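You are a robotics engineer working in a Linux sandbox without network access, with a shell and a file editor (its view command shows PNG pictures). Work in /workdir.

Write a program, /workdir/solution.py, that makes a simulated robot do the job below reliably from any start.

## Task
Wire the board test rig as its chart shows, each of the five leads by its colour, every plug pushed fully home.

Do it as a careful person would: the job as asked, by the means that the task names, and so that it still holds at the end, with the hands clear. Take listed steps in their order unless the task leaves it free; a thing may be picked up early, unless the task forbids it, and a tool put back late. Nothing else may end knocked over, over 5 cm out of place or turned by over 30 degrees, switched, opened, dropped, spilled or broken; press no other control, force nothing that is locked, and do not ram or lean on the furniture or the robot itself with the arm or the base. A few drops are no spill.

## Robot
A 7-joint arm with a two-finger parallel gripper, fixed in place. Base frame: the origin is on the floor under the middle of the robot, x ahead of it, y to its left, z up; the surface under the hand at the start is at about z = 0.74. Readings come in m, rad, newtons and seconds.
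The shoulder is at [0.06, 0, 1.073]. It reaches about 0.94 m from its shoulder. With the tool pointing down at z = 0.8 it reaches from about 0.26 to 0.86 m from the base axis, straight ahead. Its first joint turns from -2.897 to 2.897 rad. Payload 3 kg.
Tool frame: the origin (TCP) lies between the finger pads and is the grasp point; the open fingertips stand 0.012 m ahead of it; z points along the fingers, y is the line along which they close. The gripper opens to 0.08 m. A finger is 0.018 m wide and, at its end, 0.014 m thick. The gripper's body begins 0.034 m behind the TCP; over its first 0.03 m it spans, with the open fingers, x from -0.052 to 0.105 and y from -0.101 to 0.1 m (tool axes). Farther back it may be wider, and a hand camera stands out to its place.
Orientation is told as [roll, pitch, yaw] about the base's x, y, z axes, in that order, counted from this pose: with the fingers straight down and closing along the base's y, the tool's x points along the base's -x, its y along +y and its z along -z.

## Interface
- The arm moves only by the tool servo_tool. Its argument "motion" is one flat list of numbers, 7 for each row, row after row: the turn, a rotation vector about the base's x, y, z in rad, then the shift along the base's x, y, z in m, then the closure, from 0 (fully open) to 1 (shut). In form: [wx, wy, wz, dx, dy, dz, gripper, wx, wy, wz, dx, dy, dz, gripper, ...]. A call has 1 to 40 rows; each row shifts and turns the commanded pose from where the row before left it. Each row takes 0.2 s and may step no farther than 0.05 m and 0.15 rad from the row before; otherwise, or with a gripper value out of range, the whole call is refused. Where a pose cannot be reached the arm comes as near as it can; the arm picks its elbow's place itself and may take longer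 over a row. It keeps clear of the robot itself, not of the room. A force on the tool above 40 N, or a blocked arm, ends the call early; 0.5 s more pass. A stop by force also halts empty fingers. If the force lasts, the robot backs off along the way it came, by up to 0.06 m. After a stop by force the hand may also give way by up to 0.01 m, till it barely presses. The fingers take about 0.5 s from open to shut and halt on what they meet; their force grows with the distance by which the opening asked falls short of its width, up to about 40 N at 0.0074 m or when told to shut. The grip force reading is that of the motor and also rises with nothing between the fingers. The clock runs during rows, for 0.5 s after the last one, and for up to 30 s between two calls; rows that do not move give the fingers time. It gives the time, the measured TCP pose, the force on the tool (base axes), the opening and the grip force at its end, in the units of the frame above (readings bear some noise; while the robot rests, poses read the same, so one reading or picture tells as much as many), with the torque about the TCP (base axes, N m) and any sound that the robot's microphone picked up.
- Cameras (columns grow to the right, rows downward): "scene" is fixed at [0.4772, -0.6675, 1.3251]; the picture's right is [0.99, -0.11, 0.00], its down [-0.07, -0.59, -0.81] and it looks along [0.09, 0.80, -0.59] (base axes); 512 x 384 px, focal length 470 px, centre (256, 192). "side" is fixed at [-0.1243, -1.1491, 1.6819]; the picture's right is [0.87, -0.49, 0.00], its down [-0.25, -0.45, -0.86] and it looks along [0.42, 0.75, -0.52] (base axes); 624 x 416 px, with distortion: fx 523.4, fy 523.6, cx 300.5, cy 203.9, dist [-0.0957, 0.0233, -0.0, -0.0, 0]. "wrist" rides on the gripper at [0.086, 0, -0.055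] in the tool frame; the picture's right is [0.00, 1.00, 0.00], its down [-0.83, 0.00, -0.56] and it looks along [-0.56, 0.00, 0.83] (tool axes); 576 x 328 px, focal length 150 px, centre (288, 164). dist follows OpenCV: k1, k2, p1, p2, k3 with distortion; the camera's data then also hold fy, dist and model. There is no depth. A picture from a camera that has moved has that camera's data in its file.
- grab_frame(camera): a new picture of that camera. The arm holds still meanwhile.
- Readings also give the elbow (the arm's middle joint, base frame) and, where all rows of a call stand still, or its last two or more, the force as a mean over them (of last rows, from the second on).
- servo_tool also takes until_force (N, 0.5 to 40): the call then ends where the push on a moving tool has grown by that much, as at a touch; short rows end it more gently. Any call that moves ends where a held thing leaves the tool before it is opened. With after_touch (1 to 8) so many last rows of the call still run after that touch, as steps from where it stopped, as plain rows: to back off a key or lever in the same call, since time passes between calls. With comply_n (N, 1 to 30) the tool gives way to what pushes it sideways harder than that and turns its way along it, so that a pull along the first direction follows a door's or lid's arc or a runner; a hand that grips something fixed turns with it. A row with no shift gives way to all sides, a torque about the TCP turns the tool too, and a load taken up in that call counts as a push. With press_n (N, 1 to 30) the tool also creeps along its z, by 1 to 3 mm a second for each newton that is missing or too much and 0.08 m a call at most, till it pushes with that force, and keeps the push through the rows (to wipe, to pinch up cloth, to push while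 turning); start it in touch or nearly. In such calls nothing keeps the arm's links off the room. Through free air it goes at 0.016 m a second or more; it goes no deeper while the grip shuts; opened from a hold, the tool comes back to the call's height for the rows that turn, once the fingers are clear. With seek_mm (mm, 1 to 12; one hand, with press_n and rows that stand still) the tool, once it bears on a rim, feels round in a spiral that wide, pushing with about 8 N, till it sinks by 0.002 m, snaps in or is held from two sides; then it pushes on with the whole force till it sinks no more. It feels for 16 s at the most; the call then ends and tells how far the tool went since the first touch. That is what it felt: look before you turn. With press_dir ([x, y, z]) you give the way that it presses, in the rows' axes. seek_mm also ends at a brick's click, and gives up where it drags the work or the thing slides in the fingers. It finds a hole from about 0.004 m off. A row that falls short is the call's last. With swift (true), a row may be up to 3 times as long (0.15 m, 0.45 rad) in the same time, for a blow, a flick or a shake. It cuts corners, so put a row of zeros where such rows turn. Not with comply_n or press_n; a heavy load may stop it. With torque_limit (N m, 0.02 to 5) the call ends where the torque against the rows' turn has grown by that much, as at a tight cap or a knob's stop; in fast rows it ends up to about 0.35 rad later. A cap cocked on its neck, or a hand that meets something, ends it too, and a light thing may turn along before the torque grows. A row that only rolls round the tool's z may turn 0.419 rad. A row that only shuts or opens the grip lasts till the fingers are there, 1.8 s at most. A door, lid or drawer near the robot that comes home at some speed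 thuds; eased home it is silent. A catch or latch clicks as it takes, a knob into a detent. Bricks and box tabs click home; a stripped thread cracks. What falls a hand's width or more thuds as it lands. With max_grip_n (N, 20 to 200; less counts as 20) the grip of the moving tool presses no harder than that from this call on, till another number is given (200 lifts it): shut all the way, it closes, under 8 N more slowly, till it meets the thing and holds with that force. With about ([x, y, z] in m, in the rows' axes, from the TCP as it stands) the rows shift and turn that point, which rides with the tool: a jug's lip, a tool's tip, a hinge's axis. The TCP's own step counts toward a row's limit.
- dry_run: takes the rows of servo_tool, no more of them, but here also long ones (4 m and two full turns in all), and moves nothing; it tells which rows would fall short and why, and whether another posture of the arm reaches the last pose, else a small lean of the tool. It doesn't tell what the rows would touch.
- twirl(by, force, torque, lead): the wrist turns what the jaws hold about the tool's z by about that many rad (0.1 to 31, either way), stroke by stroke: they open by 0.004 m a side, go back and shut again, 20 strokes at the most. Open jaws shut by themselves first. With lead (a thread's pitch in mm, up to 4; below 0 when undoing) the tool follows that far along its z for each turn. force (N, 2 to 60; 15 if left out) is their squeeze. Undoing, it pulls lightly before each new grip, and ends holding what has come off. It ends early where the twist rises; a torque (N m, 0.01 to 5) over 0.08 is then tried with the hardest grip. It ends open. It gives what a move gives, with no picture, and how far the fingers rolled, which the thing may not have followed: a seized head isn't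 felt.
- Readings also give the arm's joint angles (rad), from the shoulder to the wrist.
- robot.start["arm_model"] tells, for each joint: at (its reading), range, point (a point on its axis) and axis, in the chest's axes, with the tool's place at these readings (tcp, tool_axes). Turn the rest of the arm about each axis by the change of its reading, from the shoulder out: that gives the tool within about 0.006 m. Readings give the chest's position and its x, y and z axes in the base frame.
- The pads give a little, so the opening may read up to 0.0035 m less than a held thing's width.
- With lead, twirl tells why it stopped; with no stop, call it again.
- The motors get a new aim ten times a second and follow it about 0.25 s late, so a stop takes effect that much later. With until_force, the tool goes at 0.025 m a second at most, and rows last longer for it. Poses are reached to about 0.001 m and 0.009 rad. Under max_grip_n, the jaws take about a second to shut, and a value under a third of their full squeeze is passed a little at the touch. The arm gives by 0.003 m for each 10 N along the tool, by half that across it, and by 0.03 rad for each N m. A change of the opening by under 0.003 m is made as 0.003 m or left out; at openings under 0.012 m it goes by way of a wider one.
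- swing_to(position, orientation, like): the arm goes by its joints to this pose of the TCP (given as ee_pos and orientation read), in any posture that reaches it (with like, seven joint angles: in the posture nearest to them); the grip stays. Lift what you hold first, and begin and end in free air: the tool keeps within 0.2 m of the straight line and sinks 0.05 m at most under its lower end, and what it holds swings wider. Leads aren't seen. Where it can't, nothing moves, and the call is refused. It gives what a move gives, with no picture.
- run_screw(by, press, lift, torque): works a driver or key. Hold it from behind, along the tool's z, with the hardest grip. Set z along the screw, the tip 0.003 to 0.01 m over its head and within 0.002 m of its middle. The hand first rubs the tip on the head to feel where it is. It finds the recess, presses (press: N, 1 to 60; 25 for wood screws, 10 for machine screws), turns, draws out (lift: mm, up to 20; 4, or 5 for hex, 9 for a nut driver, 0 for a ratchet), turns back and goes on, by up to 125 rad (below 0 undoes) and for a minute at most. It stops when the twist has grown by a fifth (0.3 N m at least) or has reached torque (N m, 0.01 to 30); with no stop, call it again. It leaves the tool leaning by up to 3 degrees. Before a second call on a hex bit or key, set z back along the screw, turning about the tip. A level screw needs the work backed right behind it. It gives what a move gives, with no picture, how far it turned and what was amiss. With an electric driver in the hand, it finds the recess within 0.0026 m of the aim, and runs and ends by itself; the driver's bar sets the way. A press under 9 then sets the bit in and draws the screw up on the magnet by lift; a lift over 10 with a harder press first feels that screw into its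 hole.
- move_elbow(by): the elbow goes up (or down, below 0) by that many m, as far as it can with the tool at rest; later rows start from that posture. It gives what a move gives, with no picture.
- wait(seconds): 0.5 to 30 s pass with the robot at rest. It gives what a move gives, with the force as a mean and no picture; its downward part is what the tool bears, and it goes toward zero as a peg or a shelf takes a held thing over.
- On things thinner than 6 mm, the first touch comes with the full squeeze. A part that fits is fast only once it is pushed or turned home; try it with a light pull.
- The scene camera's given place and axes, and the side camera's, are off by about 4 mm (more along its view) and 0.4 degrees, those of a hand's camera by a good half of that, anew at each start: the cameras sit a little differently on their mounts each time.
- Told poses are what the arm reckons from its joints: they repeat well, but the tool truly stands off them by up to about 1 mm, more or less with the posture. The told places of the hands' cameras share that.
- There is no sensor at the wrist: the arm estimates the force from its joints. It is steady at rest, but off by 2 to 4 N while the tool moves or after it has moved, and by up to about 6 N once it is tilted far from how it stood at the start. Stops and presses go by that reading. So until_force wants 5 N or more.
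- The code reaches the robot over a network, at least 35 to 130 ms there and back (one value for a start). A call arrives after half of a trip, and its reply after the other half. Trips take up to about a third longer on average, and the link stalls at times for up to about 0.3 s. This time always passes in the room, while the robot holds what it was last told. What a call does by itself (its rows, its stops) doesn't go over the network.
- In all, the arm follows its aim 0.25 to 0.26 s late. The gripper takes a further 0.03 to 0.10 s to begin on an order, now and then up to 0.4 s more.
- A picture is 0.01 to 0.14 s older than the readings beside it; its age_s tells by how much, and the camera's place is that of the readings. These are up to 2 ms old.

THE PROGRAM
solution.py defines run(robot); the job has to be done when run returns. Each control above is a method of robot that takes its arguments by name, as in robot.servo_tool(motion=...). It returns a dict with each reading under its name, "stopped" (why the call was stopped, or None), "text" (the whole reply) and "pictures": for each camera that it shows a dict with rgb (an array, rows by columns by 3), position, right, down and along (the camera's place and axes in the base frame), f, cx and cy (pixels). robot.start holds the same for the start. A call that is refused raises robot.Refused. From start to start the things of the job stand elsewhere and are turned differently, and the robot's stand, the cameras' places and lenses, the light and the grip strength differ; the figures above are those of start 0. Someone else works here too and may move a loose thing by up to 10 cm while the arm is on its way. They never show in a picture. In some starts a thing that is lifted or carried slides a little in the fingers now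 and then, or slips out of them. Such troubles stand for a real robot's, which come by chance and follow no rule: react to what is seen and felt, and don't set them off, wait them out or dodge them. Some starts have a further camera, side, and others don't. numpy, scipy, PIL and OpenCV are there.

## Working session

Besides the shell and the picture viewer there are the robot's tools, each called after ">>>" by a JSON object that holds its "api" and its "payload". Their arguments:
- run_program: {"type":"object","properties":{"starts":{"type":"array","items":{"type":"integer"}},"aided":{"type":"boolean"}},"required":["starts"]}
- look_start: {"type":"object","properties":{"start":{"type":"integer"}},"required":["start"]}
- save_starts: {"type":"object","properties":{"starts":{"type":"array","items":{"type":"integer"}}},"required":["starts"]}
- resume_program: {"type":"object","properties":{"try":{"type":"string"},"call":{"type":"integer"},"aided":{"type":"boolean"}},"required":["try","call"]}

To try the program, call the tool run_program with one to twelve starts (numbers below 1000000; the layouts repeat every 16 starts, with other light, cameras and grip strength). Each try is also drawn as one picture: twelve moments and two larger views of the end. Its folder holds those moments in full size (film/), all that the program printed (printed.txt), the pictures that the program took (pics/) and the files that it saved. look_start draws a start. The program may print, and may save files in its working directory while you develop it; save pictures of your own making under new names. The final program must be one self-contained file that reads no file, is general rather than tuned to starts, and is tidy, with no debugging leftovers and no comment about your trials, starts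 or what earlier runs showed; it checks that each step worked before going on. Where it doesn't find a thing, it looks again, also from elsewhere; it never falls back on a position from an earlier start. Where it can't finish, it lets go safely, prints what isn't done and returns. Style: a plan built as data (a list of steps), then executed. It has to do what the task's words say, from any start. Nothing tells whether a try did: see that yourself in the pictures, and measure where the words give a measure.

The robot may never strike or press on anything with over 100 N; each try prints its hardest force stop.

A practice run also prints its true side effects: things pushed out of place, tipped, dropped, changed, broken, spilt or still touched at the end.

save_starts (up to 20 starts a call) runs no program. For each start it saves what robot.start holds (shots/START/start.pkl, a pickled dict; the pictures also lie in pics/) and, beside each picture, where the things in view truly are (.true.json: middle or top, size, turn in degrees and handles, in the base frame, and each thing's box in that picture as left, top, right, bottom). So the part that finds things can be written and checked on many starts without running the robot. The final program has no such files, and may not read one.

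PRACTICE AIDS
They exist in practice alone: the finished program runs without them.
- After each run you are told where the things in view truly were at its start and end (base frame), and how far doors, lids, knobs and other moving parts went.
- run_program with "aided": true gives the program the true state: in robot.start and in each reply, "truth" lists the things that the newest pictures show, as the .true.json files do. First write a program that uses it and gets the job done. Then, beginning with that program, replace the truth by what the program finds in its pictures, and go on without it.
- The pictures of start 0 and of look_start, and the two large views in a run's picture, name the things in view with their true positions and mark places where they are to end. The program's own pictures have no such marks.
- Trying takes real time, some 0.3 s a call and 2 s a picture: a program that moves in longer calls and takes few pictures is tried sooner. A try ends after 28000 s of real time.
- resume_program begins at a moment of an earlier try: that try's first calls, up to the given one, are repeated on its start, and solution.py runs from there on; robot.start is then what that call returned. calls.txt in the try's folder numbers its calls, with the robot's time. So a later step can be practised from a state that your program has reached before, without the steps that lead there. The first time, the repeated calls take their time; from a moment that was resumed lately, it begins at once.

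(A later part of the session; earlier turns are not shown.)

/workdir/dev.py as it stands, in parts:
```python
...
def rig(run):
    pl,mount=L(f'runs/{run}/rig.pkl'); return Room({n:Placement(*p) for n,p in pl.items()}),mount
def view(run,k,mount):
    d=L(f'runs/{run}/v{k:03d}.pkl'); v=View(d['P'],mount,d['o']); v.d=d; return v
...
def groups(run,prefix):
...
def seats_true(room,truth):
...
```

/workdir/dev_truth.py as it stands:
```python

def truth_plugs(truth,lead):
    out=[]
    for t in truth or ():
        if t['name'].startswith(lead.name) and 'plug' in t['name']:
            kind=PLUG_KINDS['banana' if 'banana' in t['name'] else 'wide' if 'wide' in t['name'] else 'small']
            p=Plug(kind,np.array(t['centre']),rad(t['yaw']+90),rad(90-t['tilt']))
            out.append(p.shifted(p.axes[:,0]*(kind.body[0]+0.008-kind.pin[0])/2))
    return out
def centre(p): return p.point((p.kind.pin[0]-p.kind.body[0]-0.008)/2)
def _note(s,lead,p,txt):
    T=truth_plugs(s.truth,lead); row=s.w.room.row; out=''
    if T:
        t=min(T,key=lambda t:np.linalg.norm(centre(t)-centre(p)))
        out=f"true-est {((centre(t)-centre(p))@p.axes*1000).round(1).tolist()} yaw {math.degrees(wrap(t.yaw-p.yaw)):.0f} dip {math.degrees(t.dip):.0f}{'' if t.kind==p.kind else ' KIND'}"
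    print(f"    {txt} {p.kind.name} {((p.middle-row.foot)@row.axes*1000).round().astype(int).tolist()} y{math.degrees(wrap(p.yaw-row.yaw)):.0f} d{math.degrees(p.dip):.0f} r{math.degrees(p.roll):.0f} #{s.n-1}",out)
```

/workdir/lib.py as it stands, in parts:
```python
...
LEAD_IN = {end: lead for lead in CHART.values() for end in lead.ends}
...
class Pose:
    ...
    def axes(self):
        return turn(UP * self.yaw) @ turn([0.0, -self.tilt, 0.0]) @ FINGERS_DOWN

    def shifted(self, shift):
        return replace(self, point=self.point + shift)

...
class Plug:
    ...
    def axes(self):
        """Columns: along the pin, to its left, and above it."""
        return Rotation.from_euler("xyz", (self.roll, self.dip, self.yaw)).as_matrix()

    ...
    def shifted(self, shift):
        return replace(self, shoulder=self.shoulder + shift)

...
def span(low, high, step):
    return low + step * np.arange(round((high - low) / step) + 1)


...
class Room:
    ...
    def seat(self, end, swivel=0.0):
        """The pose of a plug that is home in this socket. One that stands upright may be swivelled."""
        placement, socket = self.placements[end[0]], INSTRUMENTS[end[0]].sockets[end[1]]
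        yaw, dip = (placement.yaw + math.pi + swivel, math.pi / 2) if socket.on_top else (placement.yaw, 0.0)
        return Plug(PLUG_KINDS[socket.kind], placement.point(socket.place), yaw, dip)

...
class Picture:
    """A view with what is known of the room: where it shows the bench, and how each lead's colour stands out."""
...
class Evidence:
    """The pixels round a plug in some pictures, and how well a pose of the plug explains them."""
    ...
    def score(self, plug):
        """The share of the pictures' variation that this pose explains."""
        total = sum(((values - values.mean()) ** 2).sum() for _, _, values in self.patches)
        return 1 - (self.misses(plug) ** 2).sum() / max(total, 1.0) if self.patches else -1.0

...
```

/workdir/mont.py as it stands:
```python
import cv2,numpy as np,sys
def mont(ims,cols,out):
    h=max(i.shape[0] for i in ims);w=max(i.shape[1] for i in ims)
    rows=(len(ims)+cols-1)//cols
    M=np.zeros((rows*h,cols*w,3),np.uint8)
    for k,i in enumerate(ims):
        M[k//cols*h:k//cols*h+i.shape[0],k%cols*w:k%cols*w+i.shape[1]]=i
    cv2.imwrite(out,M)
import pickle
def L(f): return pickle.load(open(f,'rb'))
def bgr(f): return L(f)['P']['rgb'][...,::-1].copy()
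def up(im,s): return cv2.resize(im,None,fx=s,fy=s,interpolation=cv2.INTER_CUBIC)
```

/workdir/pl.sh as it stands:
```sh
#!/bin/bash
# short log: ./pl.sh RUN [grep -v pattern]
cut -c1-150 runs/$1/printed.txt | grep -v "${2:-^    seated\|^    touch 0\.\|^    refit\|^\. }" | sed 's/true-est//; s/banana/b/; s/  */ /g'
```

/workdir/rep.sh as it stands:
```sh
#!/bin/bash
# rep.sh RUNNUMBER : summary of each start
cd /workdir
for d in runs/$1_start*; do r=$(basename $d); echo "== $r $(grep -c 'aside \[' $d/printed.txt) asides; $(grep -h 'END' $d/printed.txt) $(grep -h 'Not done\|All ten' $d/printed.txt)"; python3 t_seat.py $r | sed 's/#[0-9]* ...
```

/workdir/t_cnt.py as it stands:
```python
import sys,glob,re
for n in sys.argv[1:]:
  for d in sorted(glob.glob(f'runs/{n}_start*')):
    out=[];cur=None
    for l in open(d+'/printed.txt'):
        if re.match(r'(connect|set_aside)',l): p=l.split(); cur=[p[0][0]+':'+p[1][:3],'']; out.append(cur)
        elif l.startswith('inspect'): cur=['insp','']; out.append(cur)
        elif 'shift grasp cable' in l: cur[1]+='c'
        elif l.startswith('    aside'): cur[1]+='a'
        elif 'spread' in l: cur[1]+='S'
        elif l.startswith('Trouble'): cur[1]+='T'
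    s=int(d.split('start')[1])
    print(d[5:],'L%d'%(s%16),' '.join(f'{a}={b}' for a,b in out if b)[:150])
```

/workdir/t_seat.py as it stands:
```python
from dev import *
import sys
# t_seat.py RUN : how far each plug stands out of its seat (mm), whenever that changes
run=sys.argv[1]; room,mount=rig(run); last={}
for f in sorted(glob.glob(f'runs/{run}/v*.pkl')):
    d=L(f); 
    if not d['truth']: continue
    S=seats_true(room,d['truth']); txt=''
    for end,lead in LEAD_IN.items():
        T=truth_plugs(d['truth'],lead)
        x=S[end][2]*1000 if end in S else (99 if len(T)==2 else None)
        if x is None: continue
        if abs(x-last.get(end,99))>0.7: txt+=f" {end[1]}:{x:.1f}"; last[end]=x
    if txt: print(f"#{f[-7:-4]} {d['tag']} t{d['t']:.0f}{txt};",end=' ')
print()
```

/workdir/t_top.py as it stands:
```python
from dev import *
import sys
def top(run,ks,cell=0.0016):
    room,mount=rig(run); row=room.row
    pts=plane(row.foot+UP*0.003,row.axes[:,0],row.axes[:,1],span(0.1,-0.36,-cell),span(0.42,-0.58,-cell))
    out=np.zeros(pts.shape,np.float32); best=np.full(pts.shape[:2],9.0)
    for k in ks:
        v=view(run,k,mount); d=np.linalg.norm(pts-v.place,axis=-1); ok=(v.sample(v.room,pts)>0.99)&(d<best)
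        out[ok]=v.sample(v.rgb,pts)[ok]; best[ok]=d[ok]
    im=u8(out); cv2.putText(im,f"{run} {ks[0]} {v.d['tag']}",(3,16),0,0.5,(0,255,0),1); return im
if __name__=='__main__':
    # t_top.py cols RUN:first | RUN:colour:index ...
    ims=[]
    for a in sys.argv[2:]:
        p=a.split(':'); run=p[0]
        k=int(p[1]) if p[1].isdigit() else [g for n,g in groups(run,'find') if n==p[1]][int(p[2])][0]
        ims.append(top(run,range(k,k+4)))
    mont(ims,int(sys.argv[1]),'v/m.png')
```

>>> {"api": "run_program", "payload": {"starts": [64,73,74,79], "aided": true}}

```text
start 64: the program ran to its end; ended at 1877 s after 1645 calls; force stops 0; side effects: none; picture: runs/025_start64/film.png
truly, at the start (base frame, m): red test lead middle [0.512, 0.359, 0.743]; red banana plug middle [0.489, 0.262, 0.746], turned 179.0 degrees; red banana plug middle [0.531, 0.261, 0.746], turned 179.0 degrees; yellow test lead middle [0.467, 0.023, 0.743]; yellow banana plug middle [0.458, 0.128, 0.746], turned -7.0 degrees; yellow banana plug middle [0.5, 0.123, 0.746], turned -7.0 degrees; black test lead middle [0.59, 0.277, 0.742]; black banana plug middle [0.601, 0.125, 0.746], turned -168.0 degrees; black banana plug middle [0.642, 0.134, 0.746], turned -168.0 degrees; white usb lead middle [0.462, -0.226, 0.742]; white wide usb plug middle [0.474, -0.129, 0.744], turned -20.0 degrees; white small usb plug middle [0.514, -0.144, 0.744], turned -20.0 degrees; blue usb lead middle [0.569, -0.185, 0.742]; blue wide usb plug middle [0.583, -0.085, 0.744], turned -20.0 degrees; blue small usb plug middle [0.622, -0.099, 0.744], turned -20.0 degrees
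truly, at the end (base frame, m): red test lead middle [0.623, 0.25, 0.792]; red banana plug middle [0.683, 0.219, 0.787], turned 92.0 degrees; red banana plug middle [0.684, 0.302, 0.766], turned -90.0 degrees; yellow test lead middle [0.733, 0.136, 0.84]; yellow banana plug middle [0.683, 0.19, 0.787], turned -137.0 degrees; yellow banana plug middle [0.691, 0.078, 0.779], turned 90.0 degrees; black test lead middle [0.642, 0.175, 0.78]; black banana plug middle [0.684, 0.378, 0.766], turned 90.0 degrees; black banana plug middle [0.691, 0.041, 0.779], turned 179.0 degrees; white usb lead middle [0.59, -0.209, 0.747]; white wide usb plug middle [0.673, -0.235, 0.754], turned -90.0 degrees; white small usb plug middle [0.672, -0.157, 0.753], turned -90.0 degrees; blue usb lead middle [0.579, -0.066, 0.747]; blue wide usb plug middle [0.673, -0.113, 0.753], turned -90.0 degrees; blue small usb plug middle [0.662, -0.012, 0.753], turned -90.0 degrees
                                                                                                                                                                                                                                                                                                                                                                                                                                                                                                                                                                                                                                                                                                                                                                                                                                                                                                                                                                                                                                                                                                                                                                                                                                                                                                                                                                                                                                                                                           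                                                                                                                                                                                                                                                                                                                                                                                                                                                                                                                                                                                                                                                                                                                                                                                                                                                                                                                                                                                                                                                                                                       .

start 73: the program ran to its end; ended at 3429 s after 2857 calls; force stops 1, the hardest at 47 N; side effects: none; picture: runs/025_start73/film.png
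truly, at the start (base frame, m): red test lead middle [0.56, 0.336, 0.744]; red banana plug middle [0.523, 0.244, 0.746], turned 162.0 degrees; red banana plug middle [0.491, 0.281, 0.746], turned 117.0 degrees; yellow test lead middle [0.482, -0.093, 0.743]; yellow banana plug middle [0.482, 0.012, 0.746], turned -11.0 degrees; yellow banana plug middle [0.523, 0.003, 0.746], turned -11.0 degrees; black test lead middle [0.605, 0.244, 0.743]; black banana plug middle [0.581, 0.096, 0.746], turned 174.0 degrees; black banana plug middle [0.623, 0.092, 0.746], turned 179.0 degrees; white usb lead middle [0.51, -0.247, 0.742]; white wide usb plug middle [0.509, -0.15, 0.744], turned -12.0 degrees; white small usb plug middle [0.55, -0.159, 0.744], turned -12.0 degrees; blue usb lead middle [0.655, -0.328, 0.742]; blue wide usb plug middle [0.608, -0.239, 0.744], turned 19.0 degrees; blue small usb plug middle [0.648, -0.226, 0.744], turned 19.0 degrees
truly, at the end (base frame, m): red test lead middle [0.646, 0.227, 0.772]; red banana plug middle [0.683, 0.169, 0.789], turned 139.0 degrees; red banana plug middle [0.684, 0.252, 0.766], turned 98.0 degrees; yellow test lead middle [0.735, 0.087, 0.834]; yellow banana plug middle [0.683, 0.14, 0.787], turned -135.0 degrees; yellow banana plug middle [0.691, 0.028, 0.779], turned 90.0 degrees; black test lead middle [0.643, 0.151, 0.785]; black banana plug middle [0.684, 0.328, 0.766], turned -90.0 degrees; black banana plug middle [0.691, -0.01, 0.779], turned 91.0 degrees; white usb lead middle [0.591, -0.261, 0.747]; white wide usb plug middle [0.673, -0.285, 0.754], turned -90.0 degrees; white small usb plug middle [0.672, -0.207, 0.753], turned -90.0 degrees; blue usb lead middle [0.586, -0.128, 0.747]; blue wide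 usb plug middle [0.673, -0.163, 0.753], turned -90.0 degrees; blue small usb plug middle [0.662, -0.062, 0.753], turned -90.0 degrees
                                                                                                                                                                                                                                                                                                                                                                                                                                                                                                                                                                                                                                                                                                                                                                                                                                                                                                                                                                                                                                                                                                                                                                                                                                                                                                                                                                                                                                                                                                                                                                                                                                                                                                                                                                                                                                                                                                                                                                                                                                                                                                                                                                                                                                                                                                                                                         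                                                                                                                                                                                                                                         .

start 74: the program ran to its end; ended at 1242 s after 1033 calls; force stops 0; side effects: none; picture: runs/025_start74/film.png
truly, at the start (base frame, m): red test lead middle [0.248, 0.453, 0.743]; red banana plug middle [0.317, 0.38, 0.746], turned -125.0 degrees; red banana plug middle [0.341, 0.415, 0.746], turned -125.0 degrees; yellow test lead middle [0.469, 0.328, 0.744]; yellow banana plug middle [0.412, 0.418, 0.746], turned 5.0 degrees; yellow banana plug middle [0.454, 0.422, 0.746], turned 5.0 degrees; black test lead middle [0.278, 0.632, 0.742]; black banana plug middle [0.386, 0.525, 0.746], turned -127.0 degrees; black banana plug middle [0.411, 0.558, 0.746], turned -127.0 degrees; white usb lead middle [0.568, 0.225, 0.742]; white wide usb plug middle [0.478, 0.262, 0.744], turned 55.0 degrees; white small usb plug middle [0.503, 0.296, 0.744], turned 55.0 degrees; blue usb lead middle [0.622, 0.324, 0.742]; blue wide usb plug middle [0.525, 0.355, 0.744], turned 61.0 degrees; blue small usb plug middle [0.546, 0.391, 0.744], turned 61.0 degrees
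truly, at the end (base frame, m): red test lead middle [0.343, 0.62, 0.776]; red banana plug middle [0.399, 0.638, 0.787], turned 136.0 degrees; red banana plug middle [0.341, 0.697, 0.766], turned -45.0 degrees; yellow test lead middle [0.49, 0.601, 0.845]; yellow banana plug middle [0.419, 0.617, 0.787], turned 180.0 degrees; yellow banana plug middle [0.504, 0.544, 0.779], turned 135.0 degrees; black test lead middle [0.373, 0.588, 0.781]; black banana plug middle [0.287, 0.751, 0.766], turned -45.0 degrees; black banana plug middle [0.531, 0.517, 0.779], turned 136.0 degrees; white usb lead middle [0.624, 0.274, 0.747]; white wide usb plug middle [0.713, 0.309, 0.754], turned -45.0 degrees; white small usb plug middle [0.657, 0.364, 0.753], turned -45.0 degrees; blue usb lead middle [0.538, 0.359, 0.747]; blue wide usb plug middle [0.626, 0.396, 0.753], turned -45.0 degrees; blue small usb plug middle [0.547, 0.46, 0.753], turned -45.0 degrees
                                                                                                                                                                                                                                                                                                                                                                                                                                                                                                                                                                                                                                                                                                                                                                                                                                                                                                                                                                                                                                                                                                                                                                                                                                                                                                                                                                                                                                                                                             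                                                                                                                                                                                                                                                                                                                                                                                                                                                                                                                                                                                                                                                                                                                                                                                                                                                                                                                                                                                                                                                                                                     .

start 79: the program ran to its end; ended at 2038 s after 1676 calls; force stops 0; side effects: none; picture: runs/025_start79/film.png
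truly, at the start (base frame, m): red test lead middle [0.47, 0.152, 0.743]; red banana plug middle [0.436, 0.058, 0.746], turned 173.0 degrees; red banana plug middle [0.478, 0.053, 0.746], turned 173.0 degrees; yellow test lead middle [0.594, -0.206, 0.743]; yellow banana plug middle [0.567, -0.124, 0.746], turned 31.0 degrees; yellow banana plug middle [0.603, -0.102, 0.746], turned 31.0 degrees; black test lead middle [0.617, 0.163, 0.742]; black banana plug middle [0.578, 0.022, 0.746], turned 161.0 degrees; black banana plug middle [0.618, 0.008, 0.746], turned 161.0 degrees; white usb lead middle [0.486, -0.322, 0.742]; white wide usb plug middle [0.493, -0.226, 0.744], turned -17.0 degrees; white small usb plug middle [0.533, -0.238, 0.744], turned -17.0 degrees; blue usb lead middle [0.611, -0.313, 0.742]; blue wide usb plug middle [0.636, -0.215, 0.744], turned -26.0 degrees; blue small usb plug middle [0.673, -0.233, 0.744], turned -26.0 degrees
truly, at the end (base frame, m): red test lead middle [0.631, 0.096, 0.778]; red banana plug middle [0.683, 0.069, 0.787], turned 91.0 degrees; red banana plug middle [0.684, 0.152, 0.766], turned -90.0 degrees; yellow test lead middle [0.72, -0.013, 0.843]; yellow banana plug middle [0.683, 0.04, 0.787], turned 136.0 degrees; yellow banana plug middle [0.691, -0.072, 0.779], turned 90.0 degrees; black test lead middle [0.617, 0.055, 0.781]; black banana plug middle [0.684, 0.228, 0.766], turned -90.0 degrees; black banana plug middle [0.691, -0.11, 0.779], turned 90.0 degrees; white usb lead middle [0.591, -0.359, 0.747]; white wide usb plug middle [0.673, -0.385, 0.754], turned -90.0 degrees; white small usb plug middle [0.672, -0.307, 0.753], turned -90.0 degrees; blue usb lead middle [0.57, -0.217, 0.749]; blue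 wide usb plug middle [0.673, -0.263, 0.753], turned 90.0 degrees; blue small usb plug middle [0.662, -0.162, 0.753], turned 90.0 degrees
                                                                                                                                                                                                                                                                                                                                                                                                                                                                                                                                                                                                                                                                                                                                                                                                                                                                                                                                                                                                                                                                                                                                                                                                                                                                                                                                                                                                                                                                                                                                                                                                                                                                                                                                                                                                                                                                                                                                                                                                                                                                                                                                                                                                                                                                                                                                                      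                                                                                                                                                                                                                                            .
```

```bash
cd /workdir; ./rep.sh 025; python3 t_cnt.py 025;  F='^    seated\|^    touch 0\.\|^\. \|hover\|try '; ./pl.sh 025_start73 "$F" | cut -c1-135 | sed -n '/^connect red/,/^connect yel/p' | head -70
```

```text
== 025_start64 6 asides; END 1876.9  All ten plugs are home.
t318 -:-0.1; t405 +:-0.2; t551 A:-0.8; t736 BAT+:-0.6; t829 COM:-0.8; t910 USB:0.2; t986 OUT:0.1; t1061 IN:0.1; t1144 5V:-0.0; t1793 BAT-:-0.6; 
Trouble in step ('connect', 'black', 0, 1): the plug did not go in
Trouble in step ('connect', 'black', 0, 1): the plug did not go in
    look black n2 0.53 out 3.0
    look black n3 0.53 out 3.0
== 025_start73 22 asides; END 3429.1  All ten plugs are home.
t259 -:-0.1; t544 +:-0.1; t636 A:-0.2; t961 BAT+:-0.1; t1052 COM:-0.2; t1133 USB:-0.1; t1212 OUT:-0.1; t1358 IN:-0.2; t1439 5V:-0.1; t1568 +:99.0 A:1.8; t1736 BAT-:-0.1; t3311 +:-0.1; 
Trouble in step ('set_aside', 'black', (-220, 90, 0)): the fingers did not get down beside the plug
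Trouble in step ('set_aside', 'black', (-220, 90, 0)): the fingers did not get down beside the plug
Trouble in step ('set_aside', 'black', (-220, 90, 0)): the fingers did not get down beside the plug
Trouble in step ('set_aside', 'black', (-220, 90, 0)): the fingers did not get down beside the plug
    [stop] 1543.8 stopped in row 9: the force on the tool changed by as much a [7.9, -2.7, 0.9] [0.5542, 0.2346, 0.7915]
Trouble in step ('connect', 'black', 0, 1): stopped in row 9: the force on the tool changed by as much as was asked; the commanded pose now lies on the row's li
    [stop] 1546.0 stopped in row 4: the force on the tool changed by as much a [11.5, -4.6, 1.9] [0.5516, 0.239, 0.7939]
    [stop] 1548.4 stopped in row 2: the force on the tool changed by as much a [7.6, -3.1, 3.5] [0.5588, 0.2361, 0.7653]
    [stop] 1555.9 stopped in row 6: the force on the tool passed its limit at  [7.8, 0.3, -9.0] [0.5666, 0.2301, 0.886]
    [stop] 1557.3 stopped in row 3: the force on the tool changed by as much a [7.1, 0.4, -10.7] [0.5694, 0.2279, 0.8892]
Trouble in step ('inspect', 'supply'): the plug is not in its socket
Trouble in step ('connect', 'red', 0, 1): the plug did not go in
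    [stop] 2579.9 stopped in row 14: the force on the tool changed by as much  [-3.1, 0.7, 0.8] [0.6659, 0.1678, 0.8077]
Trouble in step ('connect', 'red', 0, 1): stopped in row 14: the force on the tool changed by as much as was asked; the commanded pose now lies on the row's lin
    [short] [ 0.6642  0.1654 24.2477] [-2.6 -0.8 -0.8] [-0.515, 0.667, 0.632, 2.601, -0.012, -0.569, -0.637] clock: 2630.0
Trouble in step ('connect', 'red', 0, 1): the arm fell short of its goal
    [stop] 2751.2 stopped in row 18: the force on the tool changed by as much  [6.7, 2.3, 0.8] [0.5329, 0.1455, 0.7928]
Trouble in step ('connect', 'red', 0, 1): stopped in row 18: the force on the tool changed by as much as was asked; the commanded pose now lies on the row's lin
    [short] [12.4751 -1.8993  8.8885] [ 2.2 -0.3  1.2] [0.18, 0.543, 0.227, 2.274, -0.38, 0.353, 0.991] clock: 2953.0
    [short] [-9.3  1.6 -8.7] [4.9 0.5 0. ] [0.152, 0.476, 0.269, 2.316, -0.34, 0.382, 0.967] clock: 2954.4
Trouble in step ('connect', 'red', 0, 1): the arm fell short of its goal
    look red n2 -21.85 out 12.0
    look red n3 -21.85 out 12.0
== 025_start74 2 asides; END 1242.1  All ten plugs are home.
t256 -:-0.1; t348 +:-0.1; t430 A:-0.7; t553 BAT+:-0.4; t702 COM:-0.7; t779 USB:0.5; t859 OUT:0.6; t940 5V:0.7; t1027 IN:0.3; t1180 BAT-:-0.4; 
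== 025_start79 10 asides; END 2037.9  All ten plugs are home.
t337 -:-0.9; t427 +:-0.8; t514 A:-0.7; t832 BAT+:-0.5; t917 COM:-0.7; t1468 OUT:-0.3; t1550 USB:-0.2; t1683 IN:-0.3; t1825 5V:0.1; t1978 BAT-:-0.5; 
Trouble in step ('connect', 'blue', 0, 1): the fingers closed on nothing
    [short] [-2.5442  1.8794 -7.8805] [ 0.2  1.  -0.4] [-2.587, -1.229, 1.948, 1.895, 1.297, 1.133, -1.428] clock: 1081.8
Trouble in step ('connect', 'blue', 0, 1): the fingers did not get down beside the plug
025_start64 L0 c:bla=caa c:red=a s:bla=a c:bla=Ta c:bla=Ta
025_start73 L9 c:bla=a c:red=caa s:bla=cT s:bla=cT s:bla=cT s:bla=cT c:whi=ca c:bla=caTa c:bla=ca insp=T c:red=cacaTa c:red=aaaaaT c:red=T c:red=aaTa c:red=caT c:red
025_start74 L10 c:bla=ca c:yel=a
025_start79 L15 c:bla=aa c:yel=aaa c:blu=caT c:blu=T c:blu=caa c:whi=caa
connect red 0 1 250.0
 find 0.61 b [-186, 163, 9] y-154 d5 r1 #45 [1.5, -0.4, -1.1] yaw 1 dip 5
 find 0.60 b [-172, 151, 5] y-116 d0 r0 #45 [2.3, 0.3, 0.9] yaw -1 dip 0
 find 0.59 b [-186, 163, 9] y-154 d5 r-4 #56 [2.0, -0.3, -1.4] yaw 1 dip 5
 find 0.58 b [-172, 151, 5] y-116 d0 r0 #56 [2.6, 0.2, 0.9] yaw -1 dip 0
 shift grasp cable 0.083 skew 0.0 cov 0.0 137 0 [8. 0. 7.1]
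 grip 0.0026 31.1
 aside [-120. 180. 2.] -60
 find 0.95 b [-179, 217, 5] y148 d0 r0 #63 [0.2, 0.6, 0.9] yaw 0 dip 1
 find 0.95 b [-179, 143, 5] y-148 d0 r0 #66 [0.8, 0.5, 0.9] yaw 0 dip 0
 shift grasp b 0.0 skew 0.0 cov 0.0 0 180 [-14. 0. 7.65]
 grip 0.0112 30.9
 aside [-270. 150. 6.] 0
 find 0.94 b [-254, 144, 9] y174 d12 r3 #74 [0.4, -0.2, 0.5] yaw -1 dip 9
 find 0.63 b [-217, 156, 5] y-143 d0 r0 #74 [-0.2, -1.5, 0.9] yaw 0 dip 0
 grip 0.0112 31.1
 in hand 0.0115 + sw -0 b [-31, 112, 26] y-0 d-0 r0 #76 [0.7, 0.6, 0.3] yaw -1 dip -3
 push 14.8:-0 13.0:2 10.8:3 7.0:2 6.5:7 5.0:13 4.5:19 0.4:12 0.3:19 0.2:23 | side [-0.5 -0.3] [-4. 2.]
 push 0.2:9 0.1:19 -0.0:25 -0.1:28 | side [-1. 0.3] [-4. 5.]
 find 0.94 b [-210, 159, 5] y-147 d0 r0 #83 [0.4, -0.7, 0.9] yaw 0 dip 0
 grip 0.0112 30.9
 in hand 0.0112 A sw 0 b [18, 28, 79] y180 d90 r0 #85 [-0.0, -1.0, 0.8] yaw 0 dip 89
 push 14.7:0 14.2:7 14.2:14 | side [-0.6 0.7] [-0. 1.]
 push 14.5:0 12.0:4 9.8:5 6.7:5 5.7:9 4.5:14 0.4:10 0.4:17 0.3:21 | side [0.8 0.6] [3. 2.]
 push 0.3:7 0.2:13 0.2:20 0.2:25 0.2:27 | side [0.7 0.3] [-0. 2.]
set_aside black (-220, 90, 0) 630.8
 find 0.87 b [-31, -3, 5] y-82 d0 r0 #92 [0.1, -0.6, 0.9] yaw -5 dip 0
 shift grasp cable 0.143 skew 0.8 cov 0.0 225 180 [-8. 0. 7.1]
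 touch 7.1
Trouble in step ('set_aside', 'black', (-220, 90, 0)): the fingers did not get down beside the plug
set_aside black (-220, 90, 0) 688.1
 find 0.88 b [-43, -4, 5] y-83 d0 r0 #99 [0.2, -0.2, 0.9] yaw -0 dip 0
 shift grasp cable 0.143 skew 0.8 cov 0.112 299 180 [-8. 0. 7.1]
 touch 6.1
Trouble in step ('set_aside', 'black', (-220, 90, 0)): the fingers did not get down beside the plug
set_aside black (-220, 90, 0) 744.0
 find 0.89 b [-43, -4, 5] y-83 d0 r0 #106 [0.3, -0.3, 0.9] yaw -0 dip 0
 shift grasp cable 0.148 skew 0.8 cov 0.116 313 180 [-8. 0. 7.1]
 touch 7.8
Trouble in step ('set_aside', 'black', (-220, 90, 0)): the fingers did not get down beside the plug
set_aside black (-220, 90, 0) 798.9
 find 0.89 b [-43, -4, 5] y-83 d0 r0 #113 [0.2, -0.2, 0.9] yaw -0 dip 0
 shift grasp cable 0.133 skew 0.8 cov 0.114 333 0 [8. 0. 7.1]
 touch 5.2
Trouble in step ('set_aside', 'black', (-220, 90, 0)): the fingers did not get down beside the plug
connect yellow 1 0 860.3
connect red 0 1 1831.5
 find 0.96 b [-19, 77, 8] y40 d-0 r-40 #234 [1.0, -0.3, -0.1] yaw -0 dip 0
 shift grasp cable 0.083 skew 0.0 cov 0.0 73 180 [-8. 0. 7.1]
 grip 0.0032 30.7
 aside [-90. 30. 2.] 90
 find 0.95 b [-80, 81, 5] y80 d0 r0 #241 [0.3, 0.3, 0.9] yaw 12 dip 0
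 shift grasp cable 0.118 skew 0.0 cov 0.0 87 180 [-8. 0. 7.1]
 grip 0.0026 31.3
 aside [-90. 60. 2.] 60
 find 0.95 b [-136, 64, 5] y119 d0 r0 #248 [-0.0, -0.1, 0.9] yaw 149 dip 0
 grip 0.0115 30.9
 in hand 0.0115 + sw -0 b [-27, 113, 26] y0 d0 r0 #250 [-2.3, 0.3, 5.2] yaw 81 dip -8
 push 14.1:1 11.5:4 11.5:9 11.4:16 11.3:20 11.3:22 | side [1.1 0.1] [-5. 2.]
 push 14.5:1 11.7:0 11.5:8 11.3:14 11.2:21 11.2:23 | side [ 1.2 -0. ] [-5. 5.]
 push 14.5:-1 11.6:0 11.4:9 11.3:14 11.2:22 | side [0.8 0.5] [-5. 2.]
 push 14.3:-1 11.5:0 11.3:8 11.2:13 11.1:20 11.0:25 | side [ 0.5 -0.6] [-6. 3.]
 push 14.3:-0 11.7:1 11.4:9 11.3:14 11.2:21 | side [ 0.8 -0.2] [-5. 2.]
 push 14.5:-0 11.7:2 11.5:9 11.3:14 11.2:22 | side [-0.1 -0. ] [-4. 2.]
 push 14.3:0 11.5:-0 11.3:6 11.1:15 11.1:21 11.1:21 | side [1.3 0.4] [-5. 3.]
 push 14.6:0 11.6:4 11.6:11 | side [-0.1 -0.4] [-3. 0.]
 push 14.1:3 11.7:2 11.5:11 11.3:17 11.2:22 | side [ 0.3 -0.2] [-6. 3.]
 push 14.1:-0 11.7:0 11.5:7 11.3:14 11.3:21 11.3:23 | side [ 0.6 -0.3] [-6. 4.]
 push 15.0:-2 11.7:-2 11.4:6 11.3:12 11.2:19 11.1:23 | side [1.1 0.4] [-7. 3.]
 push 14.5:-1 11.6:0 11.4:8 11.3:15 11.2:21 | side [0.3 0.1] [-4. 2.]
```

```bash
cd /workdir && python3 - <<'E'
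from t_top import *
runs='022_start9 022_start11 022_start12 022_start13 022_start14 023_start15 023_start23 023_start24 023_start35 023_start42 017_start2 017_start5'.split()
ims=[]
for r in runs:
    k=[g for n,g in groups(r,'find') if n!='black'][0][0]
    ims.append(top(r,range(k,k+4),0.002)[25:215,:400].copy())
    room,_=rig(r); cv2.putText(ims[-1],f"L{int(r.split('start')[1])%16} {math.degrees(room.row.yaw):.0f}",(3,180),0,0.5,(0,100,0),1)
mont(ims,4,'v/m.png')
E
F='^    seated\|^    touch 0\.\|^\. \|hover\|try '; ./pl.sh 025_start64 "$F" | cut -c1-105 | sed -n '/^connect black 0 1/,/^inspect/p' | awk '/push/{n++; if(n>3)next} !/push/{n=0} {print}' | head -40
```

```text
connect black 0 1 1197.5
 find 0.89 b [-242, 55, 5] y-82 d0 r0 #156 [1.4, 0.0, 2.2] yaw 178 dip -9
 touch -0.1
 grip 0.0113 36.7
 in hand 0.0113 BAT- sw -0 b [26, -148, 71] y-180 d90 r0 #158 [0.7, 0.1, 2.4] yaw -179 dip 82
 push 13.8:2 13.3:7 12.9:14 | side [0.6 0.1] [-1. 2.]
 push 13.8:1 13.4:8 13.4:16 | side [-0.3 0.1] [-1. 1.]
 push 13.5:2 13.3:7 13.1:14 | side [-0.1 0.1] [-0. 1.]
Trouble in step ('connect', 'black', 0, 1): the plug did not go in
 aside [-240. -0. 6.] 0
connect black 0 1 1430.2
 find 0.85 b [-239, 0, 9] y-84 d19 r-0 #165 [0.4, 0.4, 1.0] yaw 180 dip 16
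 grip 0.0113 36.8
 in hand 0.0113 BAT- sw -0 b [26, -152, 72] y-180 d90 r0 #167 [1.3, -0.1, 1.9] yaw 180 dip 83
 push 14.6:2 14.4:7 14.5:9 | side [0.2 0. ] [1. 2.]
 push 14.8:3 14.8:8 14.8:14 | side [0.7 0.3] [0. 5.]
 push 17.8:0! 14.7:-0 14.3:4 14.3:4! 14.2:10 | side [-0.2 -0.7] [1. 2.]
Trouble in step ('connect', 'black', 0, 1): the plug did not go in
 aside [-240. -60. 6.] -30
connect black 0 1 1685.4
 find 0.85 b [-250, 10, 8] y-65 d13 r-10 #174 [1.0, -0.3, 1.2] yaw 115 dip 12
 grip 0.0113 36.8
 in hand 0.0113 BAT- sw -0 b [27, -151, 71] y180 d90 r0 #176 [0.6, 0.2, 0.5] yaw 91 dip 88
 push 14.3:1 12.3:3 10.7:4 9.5:6 9.5:7! 6.2:7 5.5:10 5.5:10! 4.8:13 3.9:16 3.9:16! 0.0:12 -0.1:16 -0.1:19
 push 0.2:6 -0.1:11 -0.2:16 -0.3:22 -0.3:26 -0.3:28 | side [-0.1 -0.3] [ 0. 10.]
inspect hub 1787.8
```

View /workdir/v/m.png

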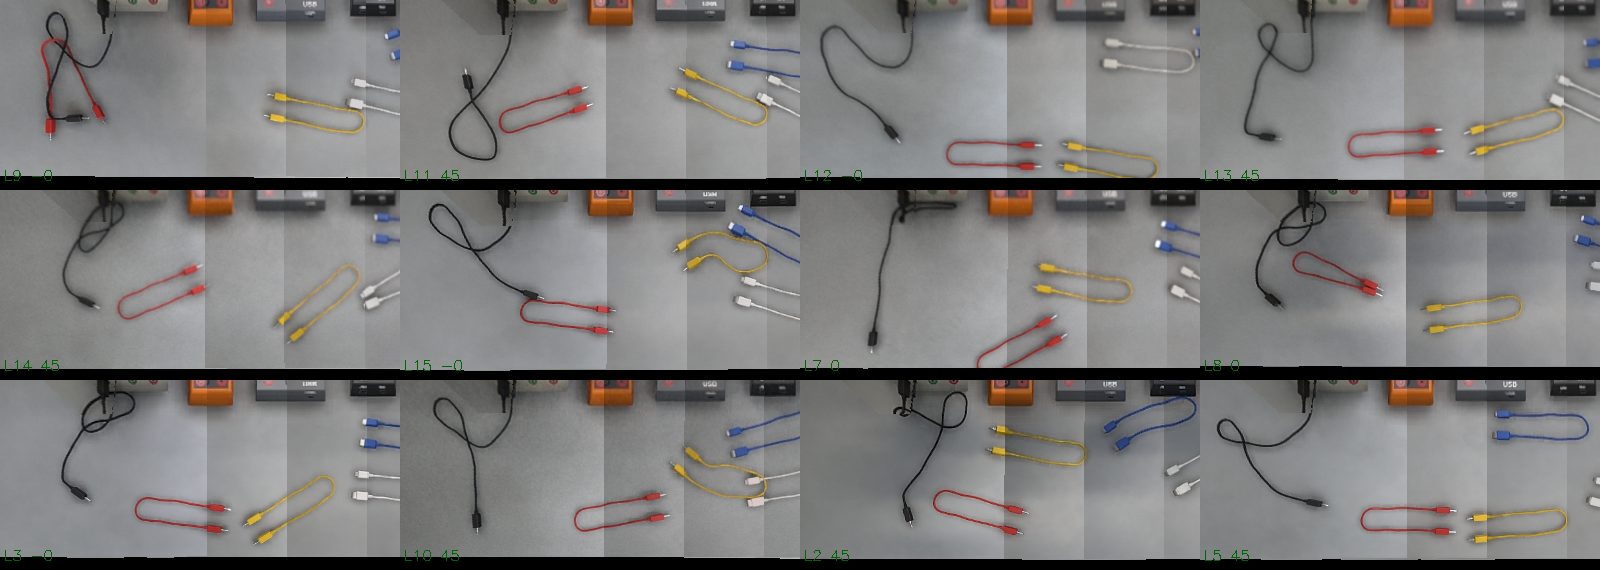

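```bash
cd /workdir && cat > t_ck5.py <<'E'
from dev import *
import sys,pickle
def reading(pics,lead,seat):
    out=-seat.axes[:,0]
    ev=Evidence(pics,lead,seat.shifted(out*0.011),0.01,0.012,anywhere=True)
    if not ev.patches: return (-1,0)
    return max((ev.score(seat.shifted(out*by)),by*1000) for by in span(-0.003,0.006,0.00025))
R={}
for run in sys.argv[1:]:
    room,mount=rig(run)
    for name,ks in groups(run,'check')[:15]:
        vs=[view(run,k,mount) for k in ks]
        pics=[Picture(v,room) for v in vs]
        st={}
        for v in vs: st.update(seats_true(room,v.d['truth']))
        for end,lead in LEAD_IN.items():
            if end[0]!=name or end not in st: continue
            ps=pics if name!='board' else [p for p in pics if (p.view.axes[2][2]>-0.7)==(st[end][1].dip>0)]
            rs=[reading([p],lead,st[end][1]) for p in ps[:2]]
            R.setdefault(end[1],[]).append((run[-2:],round(st[end][2]*1000,1),max(rs)[1],reading(ps[:2],lead,st[end][1])[1]))
for k,v in R.items(): print(k,' '.join(f'{a}:{b}|{c:.1f}|{d:.1f}' for a,b,c,d in v))
E
python3 t_ck5.py 025_start64 025_start73 025_start74 025_start79 024_start48 024_start49 024_start51 024_start63
```

```text
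5V 64:-0.0|0.5|1.0 64:-0.0|0.7|0.7 73:-0.1|1.7|1.5 73:-0.1|0.5|0.7 73:-0.1|0.5|0.7 74:0.7|1.3|0.7 74:0.7|0.7|0.7 79:0.1|0.3|0.7 79:0.1|1.0|0.7 48:0.3|1.7|1.5 49:0.8|1.3|1.3 51:-0.4|0.7|0.5 63:0.4|2.0|1.7 63:0.4|1.5|1.0 63:0.4|1.0|1.3
OUT 64:0.1|0.7|1.0 64:0.1|0.5|0.7 73:-0.1|1.0|0.7 73:-0.1|0.7|0.7 73:-0.1|1.0|0.7 74:0.6|0.7|0.7 74:0.6|0.7|0.7 79:-0.3|0.5|0.5 79:-0.3|0.5|0.5 48:0.2|1.0|0.7 49:1.1|0.5|0.7 51:-0.4|1.0|1.0 63:-0.2|0.7|1.0
IN 64:0.1|1.0|1.3 64:0.1|0.0|0.3 73:-0.2|0.3|1.0 73:-0.2|0.0|0.5 73:-0.2|0.5|0.7 74:0.3|0.7|0.5 74:0.3|0.0|0.3 79:-0.3|0.7|0.5 79:-0.3|0.5|0.3 48:0.2|0.5|0.7 49:0.1|0.7|0.5 51:-0.5|0.7|0.5 63:-0.2|0.5|0.7 63:-0.2|1.0|0.7 63:-0.2|0.5|0.5
BAT+ 64:-0.6|-0.5|-0.7 64:-0.6|0.7|0.3 73:-0.1|-0.5|-0.5 73:-0.1|-0.5|0.0 73:-0.1|0.3|0.0 74:-0.4|-0.3|-0.3 74:-0.4|-0.3|0.5 79:-0.5|-0.7|-0.3 79:-0.5|-1.0|0.3 48:-0.2|0.0|0.5 49:-0.4|-0.3|-0.3 51:-0.1|-0.3|0.0 63:-0.6|-0.5|0.3 63:-0.6|-0.7|0.3
USB 64:0.2|0.5|0.5 64:0.2|0.3|0.3 73:-0.1|0.7|0.5 73:-0.1|0.7|0.7 73:-0.1|1.0|0.7 74:0.5|1.0|0.7 74:0.5|1.0|1.0 79:-0.2|0.7|0.5 79:-0.2|0.7|0.7 48:0.2|1.0|0.7 49:-0.7|0.3|0.5 51:-0.2|0.5|0.5 63:0.2|1.0|1.0 63:0.2|0.0|0.0
A 64:-0.8|-1.2|-1.2 64:-0.8|-1.0|-1.2 73:-0.2|-0.3|0.3 73:1.8|-1.0|2.8 73:1.8|-0.3|0.5 74:-0.7|-0.3|-0.5 74:-0.7|-0.5|-0.5 79:-0.7|-0.5|-0.5 79:-0.7|-0.7|-0.7 48:-0.6|-0.5|-0.7 49:-0.7|-0.3|-0.5 51:-0.2|-0.5|-0.5 63:-0.7|-0.5|-0.5 63:-0.7|-0.3|-0.3
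COM 64:-0.8|0.7|-0.3 64:-0.8|1.3|0.0 73:-0.2|-0.7|-0.3 73:-0.2|0.5|0.0 73:-0.2|0.3|-0.3 74:-0.7|-1.5|-0.3 74:-0.7|1.0|0.0 79:-0.7|1.3|0.0 79:-0.7|-1.8|-0.5 48:-0.6|0.7|-0.7 49:-0.7|0.0|-0.5 51:-0.2|-1.2|-0.5 63:-0.7|-0.5|0.3 63:-0.7|-0.7|0.3
- 64:-0.1|-0.7|-0.3 64:-0.1|-0.5|-0.5 73:-0.1|-1.8|-1.5 73:-0.1|-1.2|-1.0 73:-0.1|-0.5|-0.7 74:-0.1|-0.7|-0.5 74:-0.1|-0.7|-1.0 79:-0.9|0.0|0.0 79:-0.9|-0.7|-0.3 48:-0.3|-0.5|-0.7 49:-0.7|-0.7|-0.3 51:-0.2|-0.5|-0.3 63:-1.1|-1.0|-0.5 63:-1.1|-1.0|-0.7
+ 64:-0.2|-1.0|-0.3 64:-0.2|-1.2|-0.7 73:-0.1|-1.0|-0.3 74:-0.1|-0.7|-0.3 74:-0.1|-0.7|0.3 79:-0.8|-1.2|-0.3 79:-0.8|-1.0|-0.3 48:-0.3|-0.5|0.0 49:-0.7|-0.5|0.3 51:-0.4|0.5|-0.3 63:-1.1|-0.7|0.0 63:-1.1|-0.3|0.5
BAT- 64:-0.6|2.8|0.7 73:-0.1|-0.7|-0.5 73:-0.1|-0.7|-0.7 74:-0.4|-1.2|-1.0 79:-0.5|-0.5|-0.7 48:-0.2|-0.5|-0.5 49:-0.4|-0.3|-0.3 51:-0.1|-0.7|-1.8 63:-0.6|-1.5|-1.2 63:-0.6|-0.7|-1.2
```

```bash
cd /workdir && F='^    seated\|^    touch 0\.\|^\. \|hover\|try \|push\|look\|grip'; ./pl.sh 025_start73 "$F" | cut -c1-120 | awk '/^connect red 0 1 1831/{f=1} f' | sed -n '12,62p'; echo; ./pl.sh 025_start79 '^    seated\|^\. \|hover\|try \|push\|look' | cut -c1-120 | sed -n '/^connect yel/,/^connect white/p' | head -50
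```

```text
connect red 0 1 2223.7
 find 0.95 b [-96, 123, 13] y0 d-20 r12 #257 [0.4, -0.1, 1.7] yaw 17 dip -24
 shift grasp b 0.0 skew 0.0 cov 0.0 0 180 [-14. 0. 7.65]
 aside [-90. 120. 6.] 0
 find 0.96 b [-92, 122, 10] y-3 d-9 r14 #265 [0.7, 0.2, 0.2] yaw 5 dip -12
 shift grasp b 0.0 skew 0.0 cov 0.0 5 180 [-6. 0. 7.65]
 aside [-90. 120. 6.] 0
 find 0.96 b [-91, 120, 9] y-5 d-9 r9 #273 [0.8, -0.4, 0.5] yaw 2 dip -11
 shift grasp b 0.0 skew 0.0 cov 0.0 0 180 [-14. 0. 7.65]
 aside [-150. 0. 6.] -60
 find 0.95 b [-179, 1, 5] y55 d0 r0 #281 [0.8, 0.7, 0.9] yaw -0 dip 0
 aside [-150. 0. 6.] -120
 find 0.75 b [-128, 8, 5] y18 d0 r0 #289 [0.3, -0.3, 2.9] yaw -88 dip -5
 touch 4.2
 aside [-90. -30. 6.] -30
 find 0.72 b [-109, -24, 10] y30 d-13 r-10 #297 [-0.0, -0.0, -2.1] yaw -120 dip -5
 [stop] 2579.9 stopped in row 14: the force on the tool changed by as much [-3.1, 0.7, 0.8] [0.6659, 0.1678, 0.8077]
Trouble in step ('connect', 'red', 0, 1): stopped in row 14: the force on the tool changed by as much as was asked; the 
connect red 0 1 2592.0
 find 0.74 b [-110, -25, 10] y31 d-14 r-6 #304 [-0.4, 0.3, -3.5] yaw -90 dip -5
 shift grasp b 0.0 skew 0.0 cov 0.0 2 160 [-9.734 0. 14.1894]
 [short] [ 0.6642 0.1654 24.2477] [-2.6 -0.8 -0.8] [-0.515, 0.667, 0.632, 2.601, -0.012, -0.569, -0.637] clock: 2630.0
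ee_pos: [0.5538, 0.1138, 0.7993]
orientation: [0.007, -0.653, 0.55]
force: [-2.6, -0.8, -0.8]
moment: [0.11, -0.3, -0.09]
opening: 0.024
Trouble in step ('connect', 'red', 0, 1): the arm fell short of its goal
connect red 0 1 2642.9
 find 0.74 b [-110, -25, 10] y31 d-13 r-1 #312 [-0.2, 0.0, -3.2] yaw -90 dip -5
 shift grasp b 0.0 skew 0.0 cov 0.0 5 180 [-6. 0. 7.65]
 aside [-90. 30. 6.] -60
 find 0.74 b [-95, 57, 5] y-6 d0 r0 #320 [1.1, 0.7, 2.9] yaw -87 dip -5
 shift grasp b 0.0 skew 0.0 cov 0.0 11 160 [-2.2164 0. 11.4533]
 aside [-150. 0. 6.] -60
 [stop] 2751.2 stopped in row 18: the force on the tool changed by as much [6.7, 2.3, 0.8] [0.5329, 0.1455, 0.7928]
Trouble in step ('connect', 'red', 0, 1): stopped in row 18: the force on the tool changed by as much as was asked; the 
 aside [-90. 30. 6.] 0
set_aside black (-220, 90, 0) 2770.5
connect yellow 1 0 2770.5
connect blue 0 1 2770.5
connect white 0 1 2770.5
inspect hub 2770.5
inspect tester 2781.3
inspect board 2790.9
inspect meter 2810.7
inspect supply 2819.7
connect black 0 1 2828.9
inspect hub 2828.9
inspect tester 2840.8
inspect board 2850.4

connect yellow 1 0 541.8
 find 0.93 b [-97, -168, 5] y121 d0 r0 #78 [0.7, 0.2, 0.3] yaw 0 dip 0
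 find 0.94 b [-61, -146, 5] y121 d0 r0 #78 [0.7, 0.2, 0.3] yaw 0 dip 0
 shift grasp b 0.0 skew 0.0 cov 0.0 0 180 [-14. 0. 7.65]
 touch 0.1
 grip 0.0109 42.0
 aside [-150. -120. 6.] 0
 find 0.95 b [-145, -127, 5] y135 d0 r0 #86 [0.8, -0.2, 0.3] yaw -0 dip 0
 find 0.73 b [-101, -168, 8] y113 d-0 r23 #86 [2.0, -3.5, -1.0] yaw 1 dip 0
 touch 3.7
 grip 0.0109 41.9
 aside [-150. -180. 6.] 0
 find 0.95 b [-150, -180, 5] y149 d0 r0 #94 [0.8, 0.2, 0.3] yaw -0 dip 2
 find 0.92 b [-102, -186, 5] y115 d0 r0 #94 [0.6, -0.1, 0.3] yaw 2 dip 0
 shift grasp b 0.0 skew 0.0 cov 0.0 1 0 [14. 0. 7.65]
 touch 0.3
 grip 0.0112 42.4
 aside [-210. -180. 6.] 0
 find 0.95 b [-194, -187, 5] y166 d0 r0 #102 [0.6, 0.7, 0.3] yaw -1 dip 0
 find 0.94 b [-102, -186, 5] y115 d0 r0 #105 [0.2, -0.1, 0.3] yaw 1 dip 0
 touch -0.3
 grip 0.0112 41.6
 in hand 0.0112 BAT+ sw -0 b [25, -111, 72] y-180 d90 r0 #107 [0.1, -0.3, -0.4] yaw -1 dip 88
 find 0.96 b [-104, -153, 11] y-179 d19 r1 #114 [0.4, 0.1, 0.3] yaw 2 dip 18
 grip 0.0112 42.0
 in hand 0.0112 COM sw 45 b [16, -1, 80] y-135 d90 r0 #116 [0.1, -0.4, -0.8] yaw 3 dip 88
connect blue 0 1 912.3
 find 0.95 small [7, -275, 4] y63 d0 r0 #123 [1.0, 0.6, 0.2] yaw 1 dip 0
 find 0.96 wide [-31, -256, 4] y63 d0 r0 #123 [-0.4, -0.8, -0.3] yaw 0 dip 0
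 shift grasp cable 0.079 skew 0.0 cov 0.0 72 180 [-8. 0. 7.1]
 touch -0.3
 grip 0.0021 42.4
 aside [-120. -390. 2.] 0
 find 0.45 wide [-90, -333, 4] y-170 d0 r0 #130 [3.0, -7.1, 0.7] yaw -120 dip 5 KIND
 find 0.37 wide [-81, -331, 4] y-166 d0 r0 #141 [-9.1, 0.5, -0.3] yaw -152 dip 0
 shift grasp wide 0.0 skew 0.0 cov 0.0 204 0 [21. 0. 9.05]
 grip 0.0 32.4
Trouble in step ('connect', 'blue', 0, 1): the fingers closed on nothing
 [short] [-2.5442 1.8794 -7.8805] [ 0.2 1. -0.4] [-2.587, -1.229, 1.948, 1.895, 1.297, 1.133, -1.428] clock: 1081.8
ee_pos: [0.5824, -0.29, 0.7925]
orientation: [0.009, 0.038, 0.225]
force: [0.2, 1.0, -0.4]
moment: [-0.21, 0.1, 0.02]
opening: 0.0161
gr
connect blue 0 1 1089.1
 find 0.42 wide [-89, -333, 4] y-170 d0 r0 #149 [3.3, -7.7, 0.7] yaw -119 dip 5 KIND
 find 0.66 wide [-73, -329, 4] y40 d0 r0 #160 [0.4, -0.6, -0.3] yaw 2 dip 0
 find 0.54 wide [-95, -328, 9] y71 d-0 r-2 #160 [0.8, 0.8, -4.6] yaw 0 dip 5 KIND
 shift grasp wide 0.0 skew 0.0 cov 0.0 92 160 [-1.7376 0. 12.7688]
```

```bash
cd /workdir && python3 - <<'E'
from tools import *
import glob,math
for d in sorted(glob.glob('runs/02[45]_start*')):
    o=[];last=None;mx=0
    for f in sorted(glob.glob(d+'/v*.pkl')):
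        x=L(f); q=x['q']; b=math.atan2(x['p'][1],x['p'][0])
        dev=q[0]-b; mx=max(mx,abs(dev))
        st=abs(dev)>1.3
        if st!=last and last is not None: o.append(f"{f[-7:-4]}:{x['tag'][:9]}:{np.round(q[:3],1).tolist()}")
        last=st
    print(d[5:],round(mx,1),len(o),' '.join(o[:4]))
E
```

```text
024_start48 2.6 3 042:find blac:[-1.4, -0.3, 1.9] 136:find blac:[0.1, 0.4, 0.4] 185:find blac:[-1.6, -0.3, 2.3]
024_start49 1.0 0 
024_start51 2.6 36 044:find blac:[-1.3, 0.5, 1.3] 045:find blac:[-0.7, 0.3, 1.0] 047:find blac:[-1.0, 0.6, 1.3] 048:hover bla:[-0.5, 0.8, 0.9]
024_start55 2.3 3 033:find blac:[-1.2, 0.4, 1.3] 034:find blac:[-0.8, 0.4, 0.9] 046:hover red:[-1.5, -0.7, 2.0]
024_start56 2.6 6 061:find red:[-1.1, 0.2, 1.4] 062:find red:[-0.9, 0.6, 1.1] 063:find red:[-1.3, 0.5, 1.5] 064:hover red:[-0.4, 0.7, 0.9]
024_start57 2.5 2 060:find red:[-1.5, -0.3, 2.0] 080:find blac:[0.4, 0.3, 0.1]
024_start58 1.1 0 
024_start60 2.3 7 027:find blac:[-1.7, -0.6, 2.1] 075:find blac:[-1.2, -0.8, 1.2] 076:find blac:[-1.8, -0.7, 1.9] 077:find blac:[-0.8, -0.7, 1.3]
024_start61 0.6 0 
024_start63 1.7 2 150:find blue:[-1.9, 0.2, 1.5] 152:hand blue:[-0.9, 0.8, 0.6]
025_start64 2.5 2 064:find red:[-1.5, -0.3, 2.0] 159:find blac:[-0.5, 0.2, 0.1]
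025_start73 2.5 24 048:find red:[-1.7, 0.6, 2.0] 049:find red:[-0.8, 0.6, 1.1] 050:find red:[-2.3, 0.5, 2.1] 051:find red:[-1.1, 0.5, 1.0]
025_start74 1.2 0 
025_start79 2.6 6 044:find blac:[-1.4, 0.4, 1.3] 045:hover bla:[-0.6, 0.7, 0.8] 053:find red:[-1.5, 0.2, 1.5] 136:find blue:[-1.3, -1.2, 1.4]
```

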